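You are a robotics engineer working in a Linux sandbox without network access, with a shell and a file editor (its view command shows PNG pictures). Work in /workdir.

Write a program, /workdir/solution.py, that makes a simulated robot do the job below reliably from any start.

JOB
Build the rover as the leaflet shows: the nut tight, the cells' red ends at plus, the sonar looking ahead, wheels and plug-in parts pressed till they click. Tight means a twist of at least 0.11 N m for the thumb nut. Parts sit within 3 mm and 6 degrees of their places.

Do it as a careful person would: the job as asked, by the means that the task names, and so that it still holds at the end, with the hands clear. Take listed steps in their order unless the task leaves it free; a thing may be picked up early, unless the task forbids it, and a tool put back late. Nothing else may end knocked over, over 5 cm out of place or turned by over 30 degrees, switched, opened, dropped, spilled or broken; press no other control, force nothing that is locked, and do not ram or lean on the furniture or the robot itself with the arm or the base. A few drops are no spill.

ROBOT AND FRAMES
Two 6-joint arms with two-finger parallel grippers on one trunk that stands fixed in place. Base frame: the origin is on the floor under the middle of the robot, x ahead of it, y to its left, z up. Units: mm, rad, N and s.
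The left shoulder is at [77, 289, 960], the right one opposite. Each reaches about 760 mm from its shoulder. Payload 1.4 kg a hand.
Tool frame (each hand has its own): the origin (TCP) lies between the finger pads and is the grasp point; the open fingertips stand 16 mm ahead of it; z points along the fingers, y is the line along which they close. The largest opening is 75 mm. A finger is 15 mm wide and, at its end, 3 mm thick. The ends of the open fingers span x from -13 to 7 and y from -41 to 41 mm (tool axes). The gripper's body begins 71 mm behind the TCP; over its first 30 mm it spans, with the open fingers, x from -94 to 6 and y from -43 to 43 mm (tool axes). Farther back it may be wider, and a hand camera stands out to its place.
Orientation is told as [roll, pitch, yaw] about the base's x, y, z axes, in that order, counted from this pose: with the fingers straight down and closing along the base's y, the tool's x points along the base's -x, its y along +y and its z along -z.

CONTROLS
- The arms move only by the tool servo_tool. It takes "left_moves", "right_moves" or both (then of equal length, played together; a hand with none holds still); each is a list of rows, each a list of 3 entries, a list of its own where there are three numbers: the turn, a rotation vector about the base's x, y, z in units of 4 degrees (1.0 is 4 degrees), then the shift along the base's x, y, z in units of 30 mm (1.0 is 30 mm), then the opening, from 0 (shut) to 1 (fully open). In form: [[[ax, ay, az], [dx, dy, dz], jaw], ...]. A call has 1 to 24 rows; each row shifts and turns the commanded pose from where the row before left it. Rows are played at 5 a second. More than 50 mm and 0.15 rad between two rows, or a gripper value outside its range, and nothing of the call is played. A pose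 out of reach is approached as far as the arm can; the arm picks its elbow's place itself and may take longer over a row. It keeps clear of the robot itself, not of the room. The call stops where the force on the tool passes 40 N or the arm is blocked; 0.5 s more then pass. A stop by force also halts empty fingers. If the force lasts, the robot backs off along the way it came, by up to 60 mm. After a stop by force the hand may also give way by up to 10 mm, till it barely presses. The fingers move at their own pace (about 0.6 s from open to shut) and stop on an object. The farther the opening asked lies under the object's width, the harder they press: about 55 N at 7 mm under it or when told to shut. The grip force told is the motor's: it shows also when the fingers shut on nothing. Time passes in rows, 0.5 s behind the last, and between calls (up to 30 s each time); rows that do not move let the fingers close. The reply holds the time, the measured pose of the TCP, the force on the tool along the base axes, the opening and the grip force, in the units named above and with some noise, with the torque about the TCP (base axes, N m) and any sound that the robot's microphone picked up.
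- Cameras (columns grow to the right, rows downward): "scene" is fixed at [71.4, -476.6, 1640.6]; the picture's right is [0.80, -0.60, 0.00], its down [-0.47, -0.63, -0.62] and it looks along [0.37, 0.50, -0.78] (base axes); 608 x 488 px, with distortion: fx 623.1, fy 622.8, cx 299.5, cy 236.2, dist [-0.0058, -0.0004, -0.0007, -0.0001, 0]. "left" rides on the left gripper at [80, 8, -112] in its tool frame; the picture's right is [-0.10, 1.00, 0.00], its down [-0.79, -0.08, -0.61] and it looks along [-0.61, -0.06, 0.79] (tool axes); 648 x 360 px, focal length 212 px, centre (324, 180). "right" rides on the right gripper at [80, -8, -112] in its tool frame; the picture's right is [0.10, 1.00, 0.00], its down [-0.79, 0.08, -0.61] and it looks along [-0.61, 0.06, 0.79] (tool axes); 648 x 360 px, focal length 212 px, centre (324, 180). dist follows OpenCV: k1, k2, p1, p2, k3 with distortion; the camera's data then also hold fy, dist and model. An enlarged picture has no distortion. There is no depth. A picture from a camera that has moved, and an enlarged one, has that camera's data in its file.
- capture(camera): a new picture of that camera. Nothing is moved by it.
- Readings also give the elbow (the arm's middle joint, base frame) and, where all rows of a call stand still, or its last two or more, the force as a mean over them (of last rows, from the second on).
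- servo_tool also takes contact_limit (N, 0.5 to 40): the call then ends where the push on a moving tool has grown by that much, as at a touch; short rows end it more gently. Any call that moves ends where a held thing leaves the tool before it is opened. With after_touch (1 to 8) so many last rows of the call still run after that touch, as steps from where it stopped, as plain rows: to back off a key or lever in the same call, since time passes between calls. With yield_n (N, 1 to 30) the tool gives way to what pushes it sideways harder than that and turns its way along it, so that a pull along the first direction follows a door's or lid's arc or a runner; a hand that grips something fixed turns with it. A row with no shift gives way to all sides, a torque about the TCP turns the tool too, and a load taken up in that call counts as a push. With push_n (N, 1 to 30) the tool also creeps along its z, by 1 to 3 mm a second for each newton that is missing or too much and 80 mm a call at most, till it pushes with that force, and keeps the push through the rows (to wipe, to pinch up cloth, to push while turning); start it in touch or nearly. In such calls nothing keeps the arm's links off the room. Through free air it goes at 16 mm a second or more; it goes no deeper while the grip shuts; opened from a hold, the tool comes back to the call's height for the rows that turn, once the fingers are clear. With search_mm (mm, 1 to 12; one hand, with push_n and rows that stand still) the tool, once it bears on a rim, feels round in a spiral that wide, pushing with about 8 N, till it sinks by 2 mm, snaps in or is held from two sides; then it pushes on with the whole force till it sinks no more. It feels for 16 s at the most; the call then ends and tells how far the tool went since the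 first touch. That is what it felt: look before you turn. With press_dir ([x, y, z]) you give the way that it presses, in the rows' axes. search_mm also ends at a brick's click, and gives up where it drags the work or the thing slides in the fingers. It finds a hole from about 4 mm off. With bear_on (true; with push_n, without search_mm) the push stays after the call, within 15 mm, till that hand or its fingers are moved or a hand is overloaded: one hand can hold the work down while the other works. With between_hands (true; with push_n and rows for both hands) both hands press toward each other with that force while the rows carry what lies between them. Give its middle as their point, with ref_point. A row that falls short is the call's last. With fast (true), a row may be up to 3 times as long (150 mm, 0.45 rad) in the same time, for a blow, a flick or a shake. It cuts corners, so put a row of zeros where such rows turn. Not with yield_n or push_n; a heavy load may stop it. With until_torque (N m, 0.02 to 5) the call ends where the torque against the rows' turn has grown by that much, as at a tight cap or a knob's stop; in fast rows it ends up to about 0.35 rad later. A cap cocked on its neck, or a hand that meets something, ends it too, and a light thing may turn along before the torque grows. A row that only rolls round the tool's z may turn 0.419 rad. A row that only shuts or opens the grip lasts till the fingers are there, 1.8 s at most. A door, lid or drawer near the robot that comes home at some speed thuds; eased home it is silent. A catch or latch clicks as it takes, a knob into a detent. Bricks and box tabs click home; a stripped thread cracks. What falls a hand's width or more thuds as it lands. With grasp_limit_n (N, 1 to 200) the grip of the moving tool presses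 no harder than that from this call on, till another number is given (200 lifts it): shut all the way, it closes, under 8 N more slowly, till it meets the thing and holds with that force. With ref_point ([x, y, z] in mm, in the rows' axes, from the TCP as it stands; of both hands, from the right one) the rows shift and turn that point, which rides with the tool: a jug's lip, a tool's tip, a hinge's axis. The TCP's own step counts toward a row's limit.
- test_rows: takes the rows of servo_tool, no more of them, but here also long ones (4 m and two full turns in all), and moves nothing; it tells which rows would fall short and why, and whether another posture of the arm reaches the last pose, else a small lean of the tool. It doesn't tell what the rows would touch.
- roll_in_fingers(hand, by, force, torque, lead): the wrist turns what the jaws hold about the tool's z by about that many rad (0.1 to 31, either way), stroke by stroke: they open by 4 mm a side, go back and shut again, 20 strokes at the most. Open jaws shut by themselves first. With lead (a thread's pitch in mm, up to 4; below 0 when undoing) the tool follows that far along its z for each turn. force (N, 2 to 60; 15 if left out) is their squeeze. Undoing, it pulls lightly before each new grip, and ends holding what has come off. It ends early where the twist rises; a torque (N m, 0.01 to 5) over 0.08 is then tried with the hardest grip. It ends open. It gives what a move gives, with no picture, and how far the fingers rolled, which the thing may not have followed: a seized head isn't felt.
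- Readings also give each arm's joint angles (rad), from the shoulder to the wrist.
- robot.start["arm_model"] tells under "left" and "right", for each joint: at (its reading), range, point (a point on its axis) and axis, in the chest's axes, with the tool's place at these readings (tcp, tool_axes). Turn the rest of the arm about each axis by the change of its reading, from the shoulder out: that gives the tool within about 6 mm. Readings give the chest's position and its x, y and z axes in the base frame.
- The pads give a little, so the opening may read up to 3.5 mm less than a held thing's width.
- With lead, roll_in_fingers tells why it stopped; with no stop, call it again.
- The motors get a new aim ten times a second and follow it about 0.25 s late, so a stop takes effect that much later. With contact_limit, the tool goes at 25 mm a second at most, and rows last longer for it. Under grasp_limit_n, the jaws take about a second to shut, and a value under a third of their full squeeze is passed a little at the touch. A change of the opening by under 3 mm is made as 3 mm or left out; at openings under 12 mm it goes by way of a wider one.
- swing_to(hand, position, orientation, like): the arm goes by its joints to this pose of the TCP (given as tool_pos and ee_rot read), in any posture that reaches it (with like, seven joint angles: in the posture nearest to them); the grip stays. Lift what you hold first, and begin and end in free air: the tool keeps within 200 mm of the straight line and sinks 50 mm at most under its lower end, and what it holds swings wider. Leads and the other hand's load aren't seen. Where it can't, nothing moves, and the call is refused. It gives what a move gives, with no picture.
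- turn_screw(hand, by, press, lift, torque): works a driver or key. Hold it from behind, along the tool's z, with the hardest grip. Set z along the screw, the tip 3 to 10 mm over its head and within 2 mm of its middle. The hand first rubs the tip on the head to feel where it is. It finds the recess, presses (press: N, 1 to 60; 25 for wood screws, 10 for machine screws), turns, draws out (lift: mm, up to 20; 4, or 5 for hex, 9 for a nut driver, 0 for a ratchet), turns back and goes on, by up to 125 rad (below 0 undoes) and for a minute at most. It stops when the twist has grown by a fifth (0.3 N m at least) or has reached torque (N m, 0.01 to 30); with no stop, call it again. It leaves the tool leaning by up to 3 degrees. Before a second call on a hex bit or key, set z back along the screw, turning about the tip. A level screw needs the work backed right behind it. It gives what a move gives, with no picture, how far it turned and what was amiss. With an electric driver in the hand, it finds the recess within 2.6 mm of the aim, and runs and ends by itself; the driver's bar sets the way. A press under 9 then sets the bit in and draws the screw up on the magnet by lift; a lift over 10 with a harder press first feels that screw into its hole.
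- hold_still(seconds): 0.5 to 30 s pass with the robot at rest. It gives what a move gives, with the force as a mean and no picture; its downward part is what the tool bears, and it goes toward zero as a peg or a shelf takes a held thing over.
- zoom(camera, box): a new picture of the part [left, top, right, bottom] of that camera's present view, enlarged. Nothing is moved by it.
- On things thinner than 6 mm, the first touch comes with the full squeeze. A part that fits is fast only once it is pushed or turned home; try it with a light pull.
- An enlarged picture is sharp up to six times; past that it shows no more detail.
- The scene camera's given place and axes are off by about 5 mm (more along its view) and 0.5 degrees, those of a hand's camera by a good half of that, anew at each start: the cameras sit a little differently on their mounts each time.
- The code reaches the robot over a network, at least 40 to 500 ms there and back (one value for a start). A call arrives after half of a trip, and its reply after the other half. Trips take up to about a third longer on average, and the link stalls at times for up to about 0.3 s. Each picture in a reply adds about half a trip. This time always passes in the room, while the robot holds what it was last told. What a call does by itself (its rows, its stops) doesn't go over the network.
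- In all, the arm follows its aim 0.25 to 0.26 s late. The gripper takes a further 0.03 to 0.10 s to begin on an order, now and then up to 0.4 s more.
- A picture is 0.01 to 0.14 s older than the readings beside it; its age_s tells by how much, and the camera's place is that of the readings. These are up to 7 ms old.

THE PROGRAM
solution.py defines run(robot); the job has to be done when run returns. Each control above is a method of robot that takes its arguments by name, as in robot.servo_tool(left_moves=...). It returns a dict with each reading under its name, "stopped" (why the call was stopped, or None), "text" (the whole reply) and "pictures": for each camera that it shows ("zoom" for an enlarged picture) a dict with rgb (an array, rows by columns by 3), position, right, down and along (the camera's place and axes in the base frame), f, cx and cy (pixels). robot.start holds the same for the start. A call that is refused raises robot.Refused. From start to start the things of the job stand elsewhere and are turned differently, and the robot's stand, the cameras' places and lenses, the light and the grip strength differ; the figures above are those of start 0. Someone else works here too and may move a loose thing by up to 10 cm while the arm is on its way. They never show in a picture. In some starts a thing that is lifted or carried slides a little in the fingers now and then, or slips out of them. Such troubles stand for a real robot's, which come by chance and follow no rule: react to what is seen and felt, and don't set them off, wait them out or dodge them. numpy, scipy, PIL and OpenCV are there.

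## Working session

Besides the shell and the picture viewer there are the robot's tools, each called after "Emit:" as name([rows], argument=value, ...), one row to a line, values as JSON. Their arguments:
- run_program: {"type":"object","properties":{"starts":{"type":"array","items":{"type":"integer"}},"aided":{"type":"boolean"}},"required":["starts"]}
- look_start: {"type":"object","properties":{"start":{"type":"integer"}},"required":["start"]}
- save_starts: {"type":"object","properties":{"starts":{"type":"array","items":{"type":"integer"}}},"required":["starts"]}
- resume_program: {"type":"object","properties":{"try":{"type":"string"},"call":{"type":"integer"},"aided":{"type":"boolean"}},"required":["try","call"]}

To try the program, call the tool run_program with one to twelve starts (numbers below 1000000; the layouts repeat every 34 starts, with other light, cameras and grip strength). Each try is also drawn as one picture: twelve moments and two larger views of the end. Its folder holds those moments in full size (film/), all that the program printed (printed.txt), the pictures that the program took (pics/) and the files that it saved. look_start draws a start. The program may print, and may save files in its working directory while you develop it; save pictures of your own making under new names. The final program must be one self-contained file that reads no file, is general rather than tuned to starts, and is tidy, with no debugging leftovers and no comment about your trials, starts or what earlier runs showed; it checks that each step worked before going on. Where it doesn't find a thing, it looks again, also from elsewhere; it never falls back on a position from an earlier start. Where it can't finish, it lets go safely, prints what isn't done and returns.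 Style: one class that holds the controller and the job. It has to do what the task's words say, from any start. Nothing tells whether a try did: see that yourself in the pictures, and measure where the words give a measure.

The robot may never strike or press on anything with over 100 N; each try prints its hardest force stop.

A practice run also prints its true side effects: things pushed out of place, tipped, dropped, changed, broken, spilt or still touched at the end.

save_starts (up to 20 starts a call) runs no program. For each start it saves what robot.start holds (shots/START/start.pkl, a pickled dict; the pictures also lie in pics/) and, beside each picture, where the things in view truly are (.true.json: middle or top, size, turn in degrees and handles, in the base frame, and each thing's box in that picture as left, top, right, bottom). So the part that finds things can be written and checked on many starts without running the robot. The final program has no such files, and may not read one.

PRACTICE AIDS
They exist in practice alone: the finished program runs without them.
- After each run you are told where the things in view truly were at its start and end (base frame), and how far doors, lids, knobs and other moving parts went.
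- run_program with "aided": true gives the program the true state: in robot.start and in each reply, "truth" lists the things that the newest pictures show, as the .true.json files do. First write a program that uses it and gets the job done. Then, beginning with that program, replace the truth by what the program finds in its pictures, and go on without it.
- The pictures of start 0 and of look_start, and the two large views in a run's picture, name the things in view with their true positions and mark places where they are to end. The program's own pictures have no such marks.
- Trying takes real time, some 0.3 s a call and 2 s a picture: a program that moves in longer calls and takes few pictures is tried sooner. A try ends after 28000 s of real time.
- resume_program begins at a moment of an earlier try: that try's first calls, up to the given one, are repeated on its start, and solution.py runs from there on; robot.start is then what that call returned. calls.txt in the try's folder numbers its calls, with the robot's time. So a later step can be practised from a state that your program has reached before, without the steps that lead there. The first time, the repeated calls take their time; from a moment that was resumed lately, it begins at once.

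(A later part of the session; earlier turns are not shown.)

```bash
cd /workdir && ls && wc -l src/*.py
```

```text
__pycache__
build.py
calib.py
dev.py
devbot.py
ed.py
harness.py
kin.py
lib.py
mont.py
pics
plot.py
pm.py
runs
shots
solution.py
src
start0
t1.py
t10.py
t11.py
t2.py
t3.py
t4.py
t5.py
t6.py
t7.py
t8.py
t9.py
tmp
   64 src/a_geom.py
   78 src/b_shapes.py
  136 src/c_models.py
  167 src/d_vision.py
  167 src/e_arm.py
  243 src/f_motion.py
  142 src/g_see.py
   97 src/h_plan.py
 1094 total
```

```bash
cd /workdir && cat src/a_geom.py src/b_shapes.py src/c_models.py
```

```text
import functools
import itertools
from types import SimpleNamespace

import cv2
import numpy as np
from scipy.spatial import ConvexHull
from scipy.spatial.transform import Rotation

# ---------------------------------------------------------------- rigid motions

X, Y, Z = np.eye(3)


def unit(v):
    return v / (np.linalg.norm(v, axis=-1, keepdims=True) + 1e-12)


def turn(axis, degrees):
    return Rotation.from_rotvec(np.multiply(axis, np.radians(degrees))).as_matrix()


def frame(place=(0, 0, 0), axes=np.eye(3)):
    pose = np.eye(4)
    pose[:3, :3], pose[:3, 3] = axes, place
    return pose


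def inverse(pose):
    return frame(-pose[:3, :3].T @ pose[:3, 3], pose[:3, :3].T)


def carry(pose, points):
    return np.asarray(points, float) @ pose[:3, :3].T + pose[:3, 3]


def nudged(pose, step):
    """The pose shifted by step[:3] and turned about its own origin by step[3:]."""
    return frame(pose[:3, 3] + step[:3], Rotation.from_rotvec(step[3:]).as_matrix() @ pose[:3, :3])


def gap(start, goal):
    """The step that nudges start into goal."""
    return np.r_[goal[:3, 3] - start[:3, 3], Rotation.from_matrix(goal[:3, :3] @ start[:3, :3].T).as_rotvec()]


def shifted(pose, by):
    return frame(pose[:3, 3] + by, pose[:3, :3])


def square(axes):
    u, _, vt = np.linalg.svd(axes)
    return u @ vt


def angle(a, b):
    return np.degrees(np.arccos(np.clip(unit(np.asarray(a, float)) @ unit(np.asarray(b, float)), -1, 1)))


def apart(a, b):
    """Distance in mm and angle in degrees between two poses."""
    step = gap(a, b)
    return np.linalg.norm(step[:3]), np.degrees(np.linalg.norm(step[3:]))


# ---------------------------------------------------------------- shapes

PAINTS = {
    "table": (150, 165, 125), "deck": (200, 155, 35), "rim": (55, 53, 48), "black": (32, 32, 28),
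    "red": (170, 45, 40), "blue": (35, 95, 150), "sky": (40, 130, 200), "purple": (90, 55, 125),
    "green": (45, 115, 55), "orange": (205, 85, 20), "cream": (205, 198, 170), "wood": (175, 130, 80),
    "gold": (165, 125, 35), "steel": (135, 140, 125), "finger": (45, 45, 40), "unsure": (0, 0, 0),
}
PAINT = {name: i for i, name in enumerate(PAINTS)}
PALETTE = np.array(list(PAINTS.values()), float)


def block(size, at=(0, 0, 0), bevel=0.0):
    corners = np.array(list(itertools.product((-1, 1), repeat=3)))
    cuts = bevel * (1 - np.eye(3)) if bevel else [0]
    return np.vstack([corners * (np.divide(size, 2) - cut) for cut in cuts]) + at


def lathe(profile, at=(0, 0, 0), axis=2, sides=32):
    """A body of revolution from (radius, height) pairs."""
    a = np.arange(sides) * 2 * np.pi / sides
    grow = 2 / (1 + np.cos(np.pi / sides))
    rings = [np.c_[grow * r * np.cos(a), grow * r * np.sin(a), np.full(sides, h)] for r, h in profile]
    return np.roll(np.vstack(rings), axis - 2, axis=1) + at


def plate(width, length, radius, low, high):
    a = np.radians(np.linspace(0, 90, 4))
    arc = np.c_[width / 2 - radius + radius * np.cos(a), length / 2 - radius + radius * np.sin(a)]
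    return np.array([(sx * x, sy * y, z) for x, y in arc for sx in (-1, 1) for sy in (-1, 1) for z in (low, high)])


def shape(solids, spacing=0.8):
    """Convex solids, given as (corners, paint), with their faces and with points along their edges."""
    planes, starts, paints, edge_rows = [], [], [], []
    for corners, paint in solids:
        hull = ConvexHull(corners)
        faces = hull.equations
        starts.append(sum(map(len, planes)))
        planes.append(faces[np.unique(faces.round(4) + 0.0, axis=0, return_index=True)[1]])
        paints.append(PAINT[paint])
        for i, others in enumerate(hull.neighbors):
            for k, j in enumerate(others):
                if i < j and faces[i, :3] @ faces[j, :3] < 0.9999:
                    a, b = corners[np.delete(hull.simplices[i], k)]
                    n = max(1, round(np.linalg.norm(b - a) / spacing))
                    points = a + (np.arange(n)[:, None] + 0.5) / n * (b - a)
                    facts = np.r_[unit(b - a), faces[i, :3], faces[j, :3], PAINT[paint]]
                    edge_rows.append(np.c_[points, np.tile(facts, (n, 1))])
    rows = np.vstack(edge_rows)
    bodies = [corners for corners, _ in solids]
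    corners = np.vstack(bodies)
    return SimpleNamespace(
        planes=planes, paints=paints, bodies=bodies, corners=corners[ConvexHull(corners).vertices],
        middles=np.array([(b.min(0) + b.max(0)) / 2 for b in bodies]),
        radii=np.array([np.linalg.norm(np.ptp(b, axis=0)) / 2 for b in bodies]),
        points=rows[:, :3], tangents=rows[:, 3:6], left=rows[:, 6:9], right=rows[:, 9:12],
        paint=rows[:, 12].astype(int))


def cast(world, eye, rays):
    """How far unit rays from the eye go till they meet one of the (shape, pose) pairs, and the paint there."""
    depth, paint = np.full(len(rays), np.inf), np.full(len(rays), PAINT["table"])
    for body, pose in world:
        origin, local = carry(inverse(pose), eye), rays @ pose[:3, :3]
        toward = body.middles - origin
        near = np.sum(toward ** 2, axis=1) - (local @ toward.T) ** 2 < body.radii ** 2
        for k in np.flatnonzero(near.any(axis=0)):
            rows, faces = np.flatnonzero(near[:, k]), body.planes[k]
            slope = local[rows] @ faces[:, :3].T
            reach = -(faces[:, :3] @ origin + faces[:, 3]) / np.where(slope == 0, 1e-12, slope)
            enter = np.where(slope < 0, reach, -np.inf).max(axis=1)
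            leave = np.where(slope >= 0, reach, np.inf).min(axis=1)
            hit = (enter < leave) & (enter > 0) & (enter < depth[rows])
            depth[rows[hit]], paint[rows[hit]] = enter[hit], body.paints[k]
    return depth, paint


# ---------------------------------------------------------------- the kit

DECK, AXLE, PEG, FRONT, MIDDLE, CELL_ROWS = 12.0, 69.5, 109.5, -106.5, -65.5, (19.5, -22.5)


def chassis_solids():
    """The chassis: x toward the plus marks, y toward the tail, z up from the table."""
    solids = [(plate(100, 245, 8.3, DECK - 4, DECK), "deck"),
              (lathe([(2.5, DECK), (2.5, 49.5), (1, 52)], (0, AXLE, 0), sides=12), "unsure"),
              (lathe([(3, DECK), (3, 20.5), (1.5, 23)], (0, PEG, 0), sides=12), "unsure")]
    rims = socket((-20, MIDDLE), 44.6, 28.6, 5) + socket((31, MIDDLE), 18.6, 24.6, 5) + socket((0, FRONT), 36.6, 12.6, 6)
    for s in (-1, 1):
        rims += socket((27 * s, AXLE), 38.6, 20.6, 5.5) + socket((37 * s, FRONT), 14.6, 14.6, 7.5)
        for y in CELL_ROWS:
            rims += [wall((24 * s, y), 1, inner, 7.8, 10.4) for inner in (-9.3, 9.3)]
            solids.append((wall((0, y), 0, 33.2 * s, 14, 14), "unsure"))
            solids.append((block((10.6, 14, 0.1), (42.9 * s, y, DECK)), "red" if s > 0 else "black"))
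    return solids + [(rim, "rim") for rim in rims]


def wall(centre, axis, inner, length, height):
    """A wall on the deck whose face, with a lead-in at its top, lies at inner along the axis from the centre."""
    section = [(0, 0), (3, 0), (3, height), (1.5, height), (0, height - 2)]
    points = np.array([(inner + np.sign(inner) * d, s * length / 2, z) for d, z in section for s in (-1, 1)])
    return points[:, [axis, 1 - axis, 2]] + (*centre, DECK)


def socket(centre, width, length, height):
    return [wall(centre, axis, s * inner / 2, other + 6, height)
            for axis, inner, other in ((0, width, length), (1, length, width)) for s in (-1, 1)]


def spins(axis, count):
    return [turn(axis, 360 * k / count) for k in range(count)]


def part_kind(name, solids, size, paint, seats, alike, rests, rim=0.0, grips=(1,), table_grips=(0, 1, 2), depth=6.0,
              round_about=None):
    """A kind of part, with z up when it is mounted and its origin in the middle of the box that the fingers take.

    alike are the turns that leave it the same, rests the axes that can be up when it lies on the table, and rim is
    how far its seat reaches up its sides. It is held along one of grips for mounting, else along one of table_grips,
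    with the fingertips up to depth past its middle.
    """
    return SimpleNamespace(name=name, shape=shape(solids, 0.6), size=np.array(size, float), paint=paint, seats=seats,
                           alike=alike, rests=rests, rim=rim, grips=grips, table_grips=table_grips, depth=depth,
                           round_about=round_about)


CHASSIS = shape(chassis_solids())
HALF_TURN = turn(Z, 180)

MOTOR = part_kind(
    "gear motor",
    [(block((24, 20, 20), (-7, 0, 0), 2), "steel"), (block((14, 20, 20), (12, 0, 0), 1), "gold"),
     (lathe([(3.8, 19), (3.8, 24.7)], axis=0, sides=16), "steel"),
     (lathe([(1.9, 24.7), (1.9, 35.5), (1, 37)], axis=0, sides=16), "steel")],
    (38, 20, 20), "gold", [frame((27, AXLE, 22)), frame((-27, AXLE, 22), HALF_TURN)], spins(X, 4), (Z, X),
    rim=5.5, table_grips=(1, 2))
CLAMP = part_kind(
    "motor clamp",
    [(plate(58, 27, 2.2, -2.65, 6.45), "red"), (lathe([(2.9, -2.7), (2.9, 6.5)], sides=16), "black")]
    + [(block((13.7, 3, 3.8), (x, y, -4.55)), "red") for x in (-20, 20) for y in (-12, 12)],
    (58, 27, 12.9), "red", [frame((0, AXLE, 34.65))], spins(Z, 2), (Z, Y, -Z, X), depth=3)
NUT = part_kind(
    "thumb nut",
    [(lathe([(9.8, -3), (9.8, 7)]), "sky"), (lathe([(6.3, -7), (6.3, -3)]), "sky"),
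     (lathe([(2.6, -7.05), (2.6, 7.05)], sides=16), "black")],
    (19.6, 19.6, 14), "sky", [frame((0, AXLE, 48.1))], spins(Z, 24), (Z, Y, -Z), table_grips=(0, 1), depth=3,
    round_about=2)
WHEEL = part_kind(
    "wheel",
    [(lathe([(22, -8), (22, 8)], axis=0, sides=48), "black"), (lathe([(15.8, -8.3), (15.8, 8.3)], axis=0), "cream"),
     (lathe([(2.3, -8.35), (2.3, 8.35)], axis=0, sides=16), "black")],
    (16, 44, 44), "cream", [frame((60, AXLE, 22)), frame((-60, AXLE, 22), HALF_TURN)],
    [spin @ flip for spin in spins(X, 24) for flip in spins(Z, 2)], (Z, X), round_about=0)
CELL = part_kind(
    "cell",
    [(lathe([(8.9, -32.5), (8.9, 19.6)], axis=0), "green"), (lathe([(8.9, 19.6), (8.9, 31.5)], axis=0), "red"),
     (lathe([(4, 31.5), (4, 32.5)], axis=0, sides=16), "steel")],
    (65, 18, 18), "green", [frame((0, y, 21)) for y in CELL_ROWS], spins(X, 24), (Z, X, -X), depth=5,
    round_about=0)
CONTROLLER = part_kind(
    "controller", [(block((44, 28, 16), bevel=1.8), "blue")],
    (44, 28, 16), "blue", [frame((-20, MIDDLE, 20))], spins(Z, 2), (Z, Y, X, -Z), rim=5, grips=(0, 1))
RADIO = part_kind(
    "radio", [(block((18, 24, 16), bevel=1.8), "purple")],
    (18, 24, 16), "purple", [frame((31, MIDDLE, 20))], spins(Z, 2), (Z, Y, X, -Z), rim=5, grips=(0, 1))
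SENSOR = part_kind(
    "line sensor", [(block((14, 14, 26), bevel=1.8), "black")],
    (14, 14, 26), "black", [frame((x, FRONT, 25)) for x in (37, -37)], spins(Z, 4), (Y, Z, -Z), rim=7.5,
    depth=3)
LAMP = part_kind(
    "tail lamp",
    [(lathe([(7.8, -17.5), (7.8, -5.6)]), "black"),
     (lathe([(7.8, -5.6), (7.8, 10.3), (6.25, 14.15), (5.4, 15.6), (1, 17.5)]), "orange")],
    (15.6, 15.6, 35), "orange", [frame((0, PEG, 29.5))], spins(Z, 24), (Y, Z), depth=3, round_about=2)
SONAR = part_kind(
    "sonar",
    [(block((36, 12, 28), bevel=1.8), "cream")]
    + [(lathe([(6.5, -14), (6.5, -6)], (x, 0, 3), axis=1, sides=24), "steel") for x in (-8.7, 8.7)],
    (36, 12, 28), "cream", [frame((0, FRONT, 26))], spins(Z, 1), (Y, Z, -Y, -Z, X, -X), rim=6, grips=(0,),
    table_grips=(0, 2), depth=3)
LEAFLET_ORDER = (MOTOR, CLAMP, NUT, WHEEL, CELL, CONTROLLER, RADIO, SENSOR, LAMP, SONAR)

# ---------------------------------------------------------------- the hand

TIP = np.array([-0.5, 0, 15.6])


@functools.lru_cache(maxsize=32)
def finger_shape(opening):
    """The fingers as the hand's camera sees them, in the tool's frame."""
    solids = []
    for s in (-1, 1):
        cuts = [[(x, s * (opening / 2 + y), z) for x in (5.5, back) for y in (inner, outer)]
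                for z, back, inner, outer in ((15.6, -6.6, 0.17, 2.9), (-11, -26.5, 0.17, 7.6), (-44, -75, 7.2, 21.3),
                                              (-52, -60, 7.2, 27))]
        solids += [(np.array(cuts[k] + cuts[k + 1]), paint) for k, paint in enumerate(("finger", "finger", "unsure"))]
    return shape(solids + [(block((104, opening + 60, 40), (-42, 0, -72)), "unsure")])


@functools.lru_cache(maxsize=64)
def hand_points(opening):
    """Points on the fingers' ends, and on the rest of the hand with its camera."""
    def section(z, count):
        back, outer = (np.interp(-z, (-15.6, 11, 44, 60), values) for values in ((-6.6, -26.5, -50, -94), (2.9, 7.6, 21, 26)))
        return [(x, s * (opening / 2 + y), z) for x in np.linspace(back, 5.5, count) for y in (0, outer) for s in (-1, 1)]
    ends = [point for z in (15.6, 11, 6, 0, -7) for point in section(z, 4)]
    rest = [point for z, count in ((-18, 3), (-31, 4), (-44, 4), (-52, 5)) for point in section(z, count)]
    half = max(45, opening / 2 + 26)
    rest += [(x, y, z) for x in np.linspace(-95, 7, 7) for y in np.linspace(-half, half, 7) for z in (-61, -100)]
    rest += [(x, y, z) for x in (76, 100) for y in (-20, 0, 20) for z in (-108, -135)]
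    rest += [(x, 0, -125) for x in (15, 35, 55)]
    return np.array(ends), np.array(rest)
```

```bash
cd /workdir && cat src/d_vision.py src/e_arm.py
```

```text
# ---------------------------------------------------------------- pictures


def picture(data):
    axes = square(np.array([data["right"], data["down"], data["along"]]).T)
    return SimpleNamespace(rgb=data["rgb"].astype(np.float32), f=data["f"], middle=np.array([data["cx"], data["cy"]]),
                           size=np.array(data["rgb"].shape[1::-1]), pose=frame(data["position"], axes))


def pixels(pic, points):
    """Where points, given in the camera's axes, lie in the picture."""
    return pic.middle + pic.f * points[..., :2] / np.maximum(points[..., 2:], 1.0)


def rays_at(pic, uv):
    flat = (np.asarray(uv, float) - pic.middle) / pic.f
    return unit(np.concatenate([flat, np.ones_like(flat[..., :1])], axis=-1))


def colours_at(image, uv):
    at = (uv - 0.5).astype(np.float32)
    return cv2.remap(image, at[..., 0], at[..., 1], cv2.INTER_LINEAR, borderMode=cv2.BORDER_REPLICATE)


def within(pic, uv, margin):
    return np.all((uv > margin) & (uv < pic.size - margin), axis=-1)


def edges_seen(pic, body, pose, others=(), most=700):
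    """Points on the edges that the camera sees, with the paints on both sides. Poses are in the camera's axes."""
    points = carry(pose, body.points)
    rays = unit(points)
    left, right = body.left @ pose[:3, :3].T, body.right @ pose[:3, :3].T
    facing = np.c_[np.sum(left * rays, axis=1), np.sum(right * rays, axis=1)] < 0
    crease = facing.all(axis=1) & (np.sum(left * right, axis=1) < 0.85)
    keep = np.flatnonzero(((facing[:, 0] != facing[:, 1]) | crease) & (points[:, 2] > 20)
                          & within(pic, pixels(pic, points), 4))
    keep = keep[np.linspace(0, len(keep) - 1, min(len(keep), 3 * most)).astype(int)]
    points, rays, tangents = points[keep], rays[keep], body.tangents[keep] @ pose[:3, :3].T
    across = unit(np.cross(tangents, rays))
    across *= np.sign(np.sum(across * (left + right)[keep], axis=1))[:, None]
    distance = np.linalg.norm(points, axis=1)
    aside = across * np.maximum(0.3, 1.2 * distance / pic.f)[:, None]
    depth, paint = cast([(body, pose), *others], np.zeros(3),
                        unit(np.vstack([points + 0.02 * across, points - aside, points + aside])))
    depth, (_, inner, outer) = depth.reshape(3, -1), paint.reshape(3, -1)
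    crease = crease[keep]
    good = (depth[0] > distance - 0.5) & (inner == body.paint[keep]) & (depth[1] > distance - 3)
    good &= (inner != PAINT["unsure"]) & (outer != PAINT["unsure"]) & (depth[2] > distance - 3)
    plain = np.abs(PALETTE[inner] - PALETTE[outer]).max(axis=1) < 30
    good &= ~plain | (inner == PAINT["steel"]) | (crease & (inner != PAINT["rim"]))
    good = np.flatnonzero(good)
    good = good[np.linspace(0, len(good) - 1, min(len(good), most)).astype(int)]
    uv = pixels(pic, points[good])
    along = unit(pixels(pic, points[good] + 0.1 * tangents[good]) - uv)
    normals = along[:, ::-1] * (1, -1)
    normals *= np.sign(np.sum(normals * (pixels(pic, points[good] + 0.1 * across[good]) - uv), axis=1))[:, None]
    loose = plain | (inner == PAINT["steel"]) | (outer == PAINT["steel"])
    return SimpleNamespace(points=body.points[keep][good], normals=normals, inner=inner[good], outer=outer[good],
                           loose=loose[good], crease=(crease & plain)[good], index=keep[good])


TONES = np.array([[0.25, 0.25, 0.25], [1.0, -1.0, 0.0], [0.45, 0.45, -0.9]])


def edge_strengths(pic, edges, uv, reach):
    """How much the picture, at whole pixel steps across each edge, changes as that edge's paints would have it."""
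    steps = np.arange(-reach - 3, reach + 4)
    along = edges.normals[:, ::-1] * (1, -1)
    line = uv[:, None] + steps[None, :, None] * edges.normals[:, None]
    profile = sum(colours_at(pic.rgb, line + k * along[:, None]) for k in (-2, -1, 0, 1, 2)) / 5
    rise = (profile[:, 4:] + profile[:, 3:-1] - profile[:, 1:-3] - profile[:, :-4]) / 2
    level = (profile[:, 4:] + profile[:, :-4]).mean(axis=2) / 2 + 25
    change = rise @ TONES.T
    wanted = unit((PALETTE[edges.outer] - PALETTE[edges.inner]) @ TONES.T)
    size = np.linalg.norm(change, axis=2)
    agree = np.einsum("ijk,ik->ij", change, wanted)
    raw = np.where(edges.loose[:, None], size, np.maximum(agree, 0) ** 2 / (size + 1e-6))
    return raw, raw / level


def edge_offsets(pic, edges, uv, reach):
    """How many pixels outward each edge is found, and how sure that is."""
    raw, strength = edge_strengths(pic, edges, uv, reach)
    steps = np.arange(-reach, reach + 1)
    peak = (raw[:, 1:-1] >= raw[:, :-2]) & (raw[:, 1:-1] > raw[:, 2:])
    sure = 1 - np.exp(-(strength[:, 1:-1] / 0.15) ** 2)
    merit = peak * np.sqrt(strength[:, 1:-1]) * sure * np.exp(-0.7 * (steps / reach) ** 2)
    best, rows = merit.argmax(axis=1), np.arange(len(uv))
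    before, top, after = (raw[rows, best + k] for k in range(3))
    fine = np.clip(0.5 * (after - before) / (2 * top - before - after + 1e-6), -0.5, 0.5)
    return steps[best] + fine, (peak * sure)[rows, best]


def slopes(pic, edges, pose):
    """Pixels that each edge moves outward for each component of a nudge of the pose."""
    points = carry(pose, edges.points)
    pull = np.c_[edges.normals, -np.sum(edges.normals * points[:, :2], axis=1) / points[:, 2]] * pic.f / points[:, 2:]
    return np.c_[pull, np.cross(points - pose[:3, 3], pull)]


def spread(mm, degrees, axes=np.eye(3)):
    """The weight of a guess that is good to so many mm along, and degrees about, the given axes."""
    both = np.kron(np.eye(2), axes)
    return both @ np.diag(np.r_[np.broadcast_to(mm, 3), np.radians(np.broadcast_to(degrees, 3))] ** -2.0) @ both.T


def fit(pic, body, pose, others=(), guess=None, weight=spread(20, 10), reaches=(3, 2, 1.2, 0.7, 0.5, 0.4)):
    """Lay a shape's edges on those of the picture, seeking them within the reaches (mm) in turn."""
    guess = pose if guess is None else guess
    result = SimpleNamespace(pose=pose, score=0.0, count=0, weight=weight)
    for reach_mm in reaches:
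        edges = edges_seen(pic, body, pose, others)
        if len(edges.points) < 12:
            return result
        scale = pic.f / np.median(carry(pose, edges.points)[:, 2])
        reach = max(2, round(reach_mm * scale))
        uv = pixels(pic, carry(pose, edges.points))
        offsets, sure = edge_offsets(pic, edges, uv, reach)
        sure = sure * np.where(edges.crease, 0.4 * (reach_mm < 1), 1)
        rows, step, back = slopes(pic, edges, pose), np.zeros(6), gap(pose, guess)
        for width in (reach, reach / 2, reach / 3, max(0.6, reach / 5)):
            weights = sure / (1 + ((offsets - rows @ step) / width) ** 2) ** 2
            trust = min(1, 60 / len(rows)) / max(0.5, reach / 5) ** 2
            normal = trust * (rows.T * weights) @ rows
            step = np.linalg.solve(normal + weight, trust * rows.T @ (weights * offsets) + weight @ back)
        pose = nudged(pose, step)
    misses = offsets - rows @ step
    matched = sure * np.exp(-0.5 * (misses / max(1.0, 0.2 * scale)) ** 2)
    outline = ~edges.crease
    return SimpleNamespace(pose=pose, score=matched[outline].sum() / (outline.sum() + 5), count=len(rows),
                           weight=normal, edges=edges, misses=misses, sure=sure)


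def slide(pic, body, pose, others=(), reach_mm=15, blur_mm=0.7):
    """Shift a shape across the line of sight to where its outline meets the most edges; gives the pose and a mark."""
    edges = edges_seen(pic, body, pose, others, most=160)
    use = ~edges.crease
    if use.sum() < 10:
        return pose, 0.0
    points = carry(pose, edges.points[use])
    scale = pic.f / np.median(points[:, 2])
    shrink = max(1, round(blur_mm * scale))
    cache = pic.__dict__.setdefault("slopes", {})
    if shrink not in cache:
        small = cv2.GaussianBlur(pic.rgb, (0, 0), 0.8 * shrink)[shrink // 2::shrink, shrink // 2::shrink]
        level = small.mean(axis=2, keepdims=True) + 25
        cache[shrink] = [cv2.Sobel(small, -1, *way) / 4 @ TONES.T.astype(np.float32) / level for way in ((1, 0), (0, 1))]
    by_x, by_y = cache[shrink]
    n = max(1, round(reach_mm * scale / shrink))
    by_x, by_y = (np.pad(g, ((n, n + 1), (n, n + 1), (0, 0))) for g in (by_x, by_y))
    wanted = unit((PALETTE[edges.outer] - PALETTE[edges.inner]) @ TONES.T).astype(np.float32)
    total = np.zeros((2 * n + 1, 2 * n + 1), np.float32)
    cells = (pixels(pic, points) / shrink).astype(int)
    for (u, v), (nx, ny), tone, loose in zip(cells, edges.normals[use], wanted[use], edges.loose[use]):
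        window = np.s_[v:v + 2 * n + 1, u:u + 2 * n + 1]
        change = float(nx) * by_x[window] + float(ny) * by_y[window]
        size = np.sqrt(np.einsum("ijk,ijk->ij", change, change))
        value = 0.7 * size if loose else np.maximum(change @ tone, 0) ** 2 / (size + 1e-6)
        total += value / (value + 0.15)
    v, u = np.unravel_index(total.argmax(), total.shape)
    middle = points.mean(axis=0)
    ray = rays_at(pic, pixels(pic, middle) + (np.array([u, v]) - n) * shrink)
    swing = Rotation.from_rotvec(np.cross(unit(middle), ray)).as_matrix()
    return frame(axes=swing) @ pose, total.max() / (len(cells) + 5)


# ---------------------------------------------------------------- the arms

DOWN = np.diag([-1.0, 1.0, -1.0])


def arm_geometry(start, side):
    """Link lengths and limits for the angles: heading, shoulder, elbow, wrist pitch, wrist swing and roll."""
    model, real = start["arm_model"][side], [0, 1, 3, 4, 5, 6]
    chest = frame(start["chest position"], np.array(start["chest axes"]).T)
    points, axes = carry(chest, model["point"])[real], np.array(model["axis"])[real] @ chest[:3, :3].T
    tool = chest @ frame(model["tcp"], square(np.array(model["tool_axes"]).T))
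    wrist = points[4] + axes[4] * (axes[4] @ (points[3] - points[4]))
    lengths = np.linalg.norm(np.diff([points[1], points[2], points[3], wrist], axis=0), axis=1)
    arm = SimpleNamespace(root=np.r_[points[0, :2], points[1, 2]], lead=np.linalg.norm((points[1] - points[0])[:2]),
                          lengths=lengths, wrist=carry(inverse(tool), wrist) * (1, 0, 1))
    angles = solve(arm, tool)[0]
    signs = np.sign(np.sum(jacobian(arm, angles)[3:].T * axes, axis=1))
    room = signs[:, None] * (np.array(model["range"])[real] - np.array(model["at"])[real, None])
    arm.limits = np.sort(angles[:, None] + room, axis=1)
    return arm


def solve(arm, tools):
    """The joint angles for tool poses, and by how many mm the arm could stretch farther."""
    x, z = tools[..., :3, 0], tools[..., :3, 2]
    wrist = tools[..., :3, 3] + tools[..., :3, :3] @ arm.wrist - arm.root
    heading = np.arctan2(wrist[..., 1], wrist[..., 0])
    out = np.stack([np.cos(heading), np.sin(heading), 0 * heading], axis=-1)
    side = np.cross(Z, out)
    swing = np.arcsin(np.clip(np.sum(z * side, axis=-1), -1, 1))
    pitch = np.arctan2(np.sum(z * out, axis=-1), z[..., 2]) % (2 * np.pi)
    plain = np.cos(pitch)[..., None] * out - np.sin(pitch)[..., None] * Z
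    roll = np.arctan2(np.sum(np.cross(plain, x) * z, axis=-1), np.sum(plain * x, axis=-1))
    upper, fore, last = arm.lengths
    far, high = np.sum(wrist * out, axis=-1) - arm.lead - last * np.sin(pitch), wrist[..., 2] - last * np.cos(pitch)
    elbow = np.arccos(np.clip((far ** 2 + high ** 2 - upper ** 2 - fore ** 2) / (2 * upper * fore), -1, 1))
    shoulder = np.arctan2(far, high) - np.arctan2(fore * np.sin(elbow), upper + fore * np.cos(elbow))
    angles = np.stack([heading, shoulder, elbow, pitch - shoulder - elbow, swing, roll], axis=-1)
    return angles, upper + fore - np.hypot(far, high)


def links(arm, angles):
    """The tool's pose, and a point on and the direction of each joint's axis."""
    heading, shoulder, elbow, pitch, swing, roll = np.moveaxis(np.asarray(angles, float), -1, 0)[..., None]
    out = np.cos(heading) * X + np.sin(heading) * Y
    side = np.cross(Z, out)
    points, lean = [arm.root + 0 * out, arm.root + arm.lead * out], 0
    for length, bend in zip(arm.lengths, (shoulder, elbow, pitch)):
        lean = lean + bend
        way = np.sin(lean) * out + np.cos(lean) * Z
        points.append(points[-1] + length * way)
    plain = np.cross(side, way)
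    z = np.cos(swing) * way + np.sin(swing) * side
    x = np.cos(roll) * plain + np.sin(roll) * np.cross(z, plain)
    tool = np.zeros(out.shape[:-1] + (4, 4))
    tool[..., :3, :3] = np.stack([x, np.cross(z, x), z], axis=-1)
    tool[..., :3, 3], tool[..., 3, 3] = points[-1] - tool[..., :3, :3] @ arm.wrist, 1
    return tool, np.stack([*points, points[-1]], axis=-2), np.stack([Z + 0 * out, side, side, side, -plain, z], axis=-2)


def jacobian(arm, angles):
    tool, points, axes = links(arm, angles)
    return np.vstack([np.cross(axes, tool[:3, 3] - points).T, axes.T])



def bends(arm, angles, lag):
    """How each joint's true angle departs from its reading per unit of its offset, its slack and its sag."""
    elbow = arm.lengths[0] * np.sin(angles[1])
    wrist = elbow + arm.lengths[1] * np.sin(angles[1] + angles[2])
    levers = [0, wrist / 1000 - 0.35, (wrist - elbow) / 1000 - 0.2, np.sin(angles[1:4].sum()), -np.sin(angles[4]), 0]
    return np.c_[np.eye(6), np.diag(np.tanh(lag / 0.003)), np.diag(levers)]


def read_tool(reading, side):
    return frame(reading[side + "_tool_pos"], Rotation.from_euler("xyz", reading[side + "_ee_rot"]).as_matrix() @ DOWN)


# ---------------------------------------------------------------- the map of the table

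CELL_MM, MAP_CORNER, MAP_SHAPE = 2.0, np.array([0.0, -800.0]), (500, 800)


def cells_of(points):
    return tuple(np.clip(((points[..., k] - MAP_CORNER[k]) / CELL_MM).astype(int), 0, MAP_SHAPE[k] - 1) for k in (0, 1))


def stamp(heights, body, pose):
    """Raise the map to the top of each of a shape's solids."""
    for corners in body.bodies:
        points = carry(pose, corners)
        outline = cv2.convexHull(((points[:, 1::-1] - MAP_CORNER[::-1]) / CELL_MM * 16 - 8).astype(np.int32))
        low = np.maximum(outline[:, 0].min(axis=0) // 16 - 1, 0)
        high = np.maximum(outline[:, 0].max(axis=0) // 16 + 2, 0)
        window = heights[low[1]:high[1], low[0]:high[0]]
        if window.size:
            mask = cv2.fillConvexPoly(np.zeros(window.shape, np.uint8), outline - 16 * low, 1, shift=4)
            window[mask > 0] = np.maximum(window[mask > 0], points[:, 2].max())


def grown(image, mm):
    n = 2 * round(mm / CELL_MM) + 1
    return cv2.dilate(image, cv2.getStructuringElement(cv2.MORPH_ELLIPSE, (n, n)))


def headroom(heights, poses, points):
    """How far the lowest of the points stays above the map, for each of the poses."""
    placed = np.einsum("nij,pj->npi", poses[:, :3, :3], points, optimize=True) + poses[:, None, :3, 3]
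    return (placed[..., 2] - heights[cells_of(placed)]).min(axis=1, initial=np.inf)


# ---------------------------------------------------------------- ways to hold a part


def upward(pose):
    """The part's own axis that points most nearly up."""
    k = np.argmax(np.abs(pose[2, :3]))
    return np.eye(3)[k] * np.sign(pose[2, k])


def lowest(kind, up):
    return (kind.shape.corners @ up).min()


def tidied(kind, pose):
    """Of the poses in which a part looks the same, one with a side up that is listed for its kind."""
    axes = pose[:3, :3]
    if kind.round_about is not None and abs(axes[2, kind.round_about]) < 0.7:
        axis = np.eye(3)[kind.round_about]
        up = next(rest for rest in kind.rests if rest @ axis == 0)
        axes = axes @ turn(axis, np.degrees(np.arctan2(np.cross(up, axes[2]) @ axis, up @ axes[2])))
    options = [frame(pose[:3, 3], axes @ alike) for alike in kind.alike]
    return next((p for rest in kind.rests for p in options if upward(p) @ rest > 0.5), options[0])


def variants(kind, pose):
    """The poses in which a part looks the same and has the same side up."""
    up = upward(pose)
    return np.array([pose @ frame(axes=alike) for alike in kind.alike if up @ alike @ up > 0.999])


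def lying(kind, up, place, heading):
    """The pose of a part that rests with one of its axes up."""
    other = np.roll(np.abs(up), 1)
    return frame(place - lowest(kind, up) * Z, turn(Z, heading) @ np.array([other, np.cross(up, other), up]))


def holds(kind, first_up, second_up, seating):
    """Tool poses in a part's frame, with the width held, that suit it with the one and with the other side up."""
    result = []
    for k in kind.grips if seating else kind.table_grips:
        across = np.eye(3)[k]
        if across @ first_up or across @ second_up:
            continue
        for degrees in range(-54, 55, 3 if first_up @ second_up == 0 else 6):
            z = turn(across, degrees) @ -first_up
            tilts = angle(z, -first_up), angle(z, -second_up)
            if tilts[1] > (25 if seating else 55):
                continue
            tip = z * kind.depth
            for up, tilt, rim in zip((first_up, second_up), tilts, (0, kind.rim * seating)):
                tip = tip + up * max(0, lowest(kind, up) + rim + 2 + 6 * np.sin(np.radians(tilt)) - tip @ up)
            for y in (across, -across):
                pose = frame(tip, np.array([np.cross(y, z), y, z]).T) @ frame(-TIP)
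                result.append(SimpleNamespace(pose=pose, width=kind.size[k], tilts=tilts))
    return result
```

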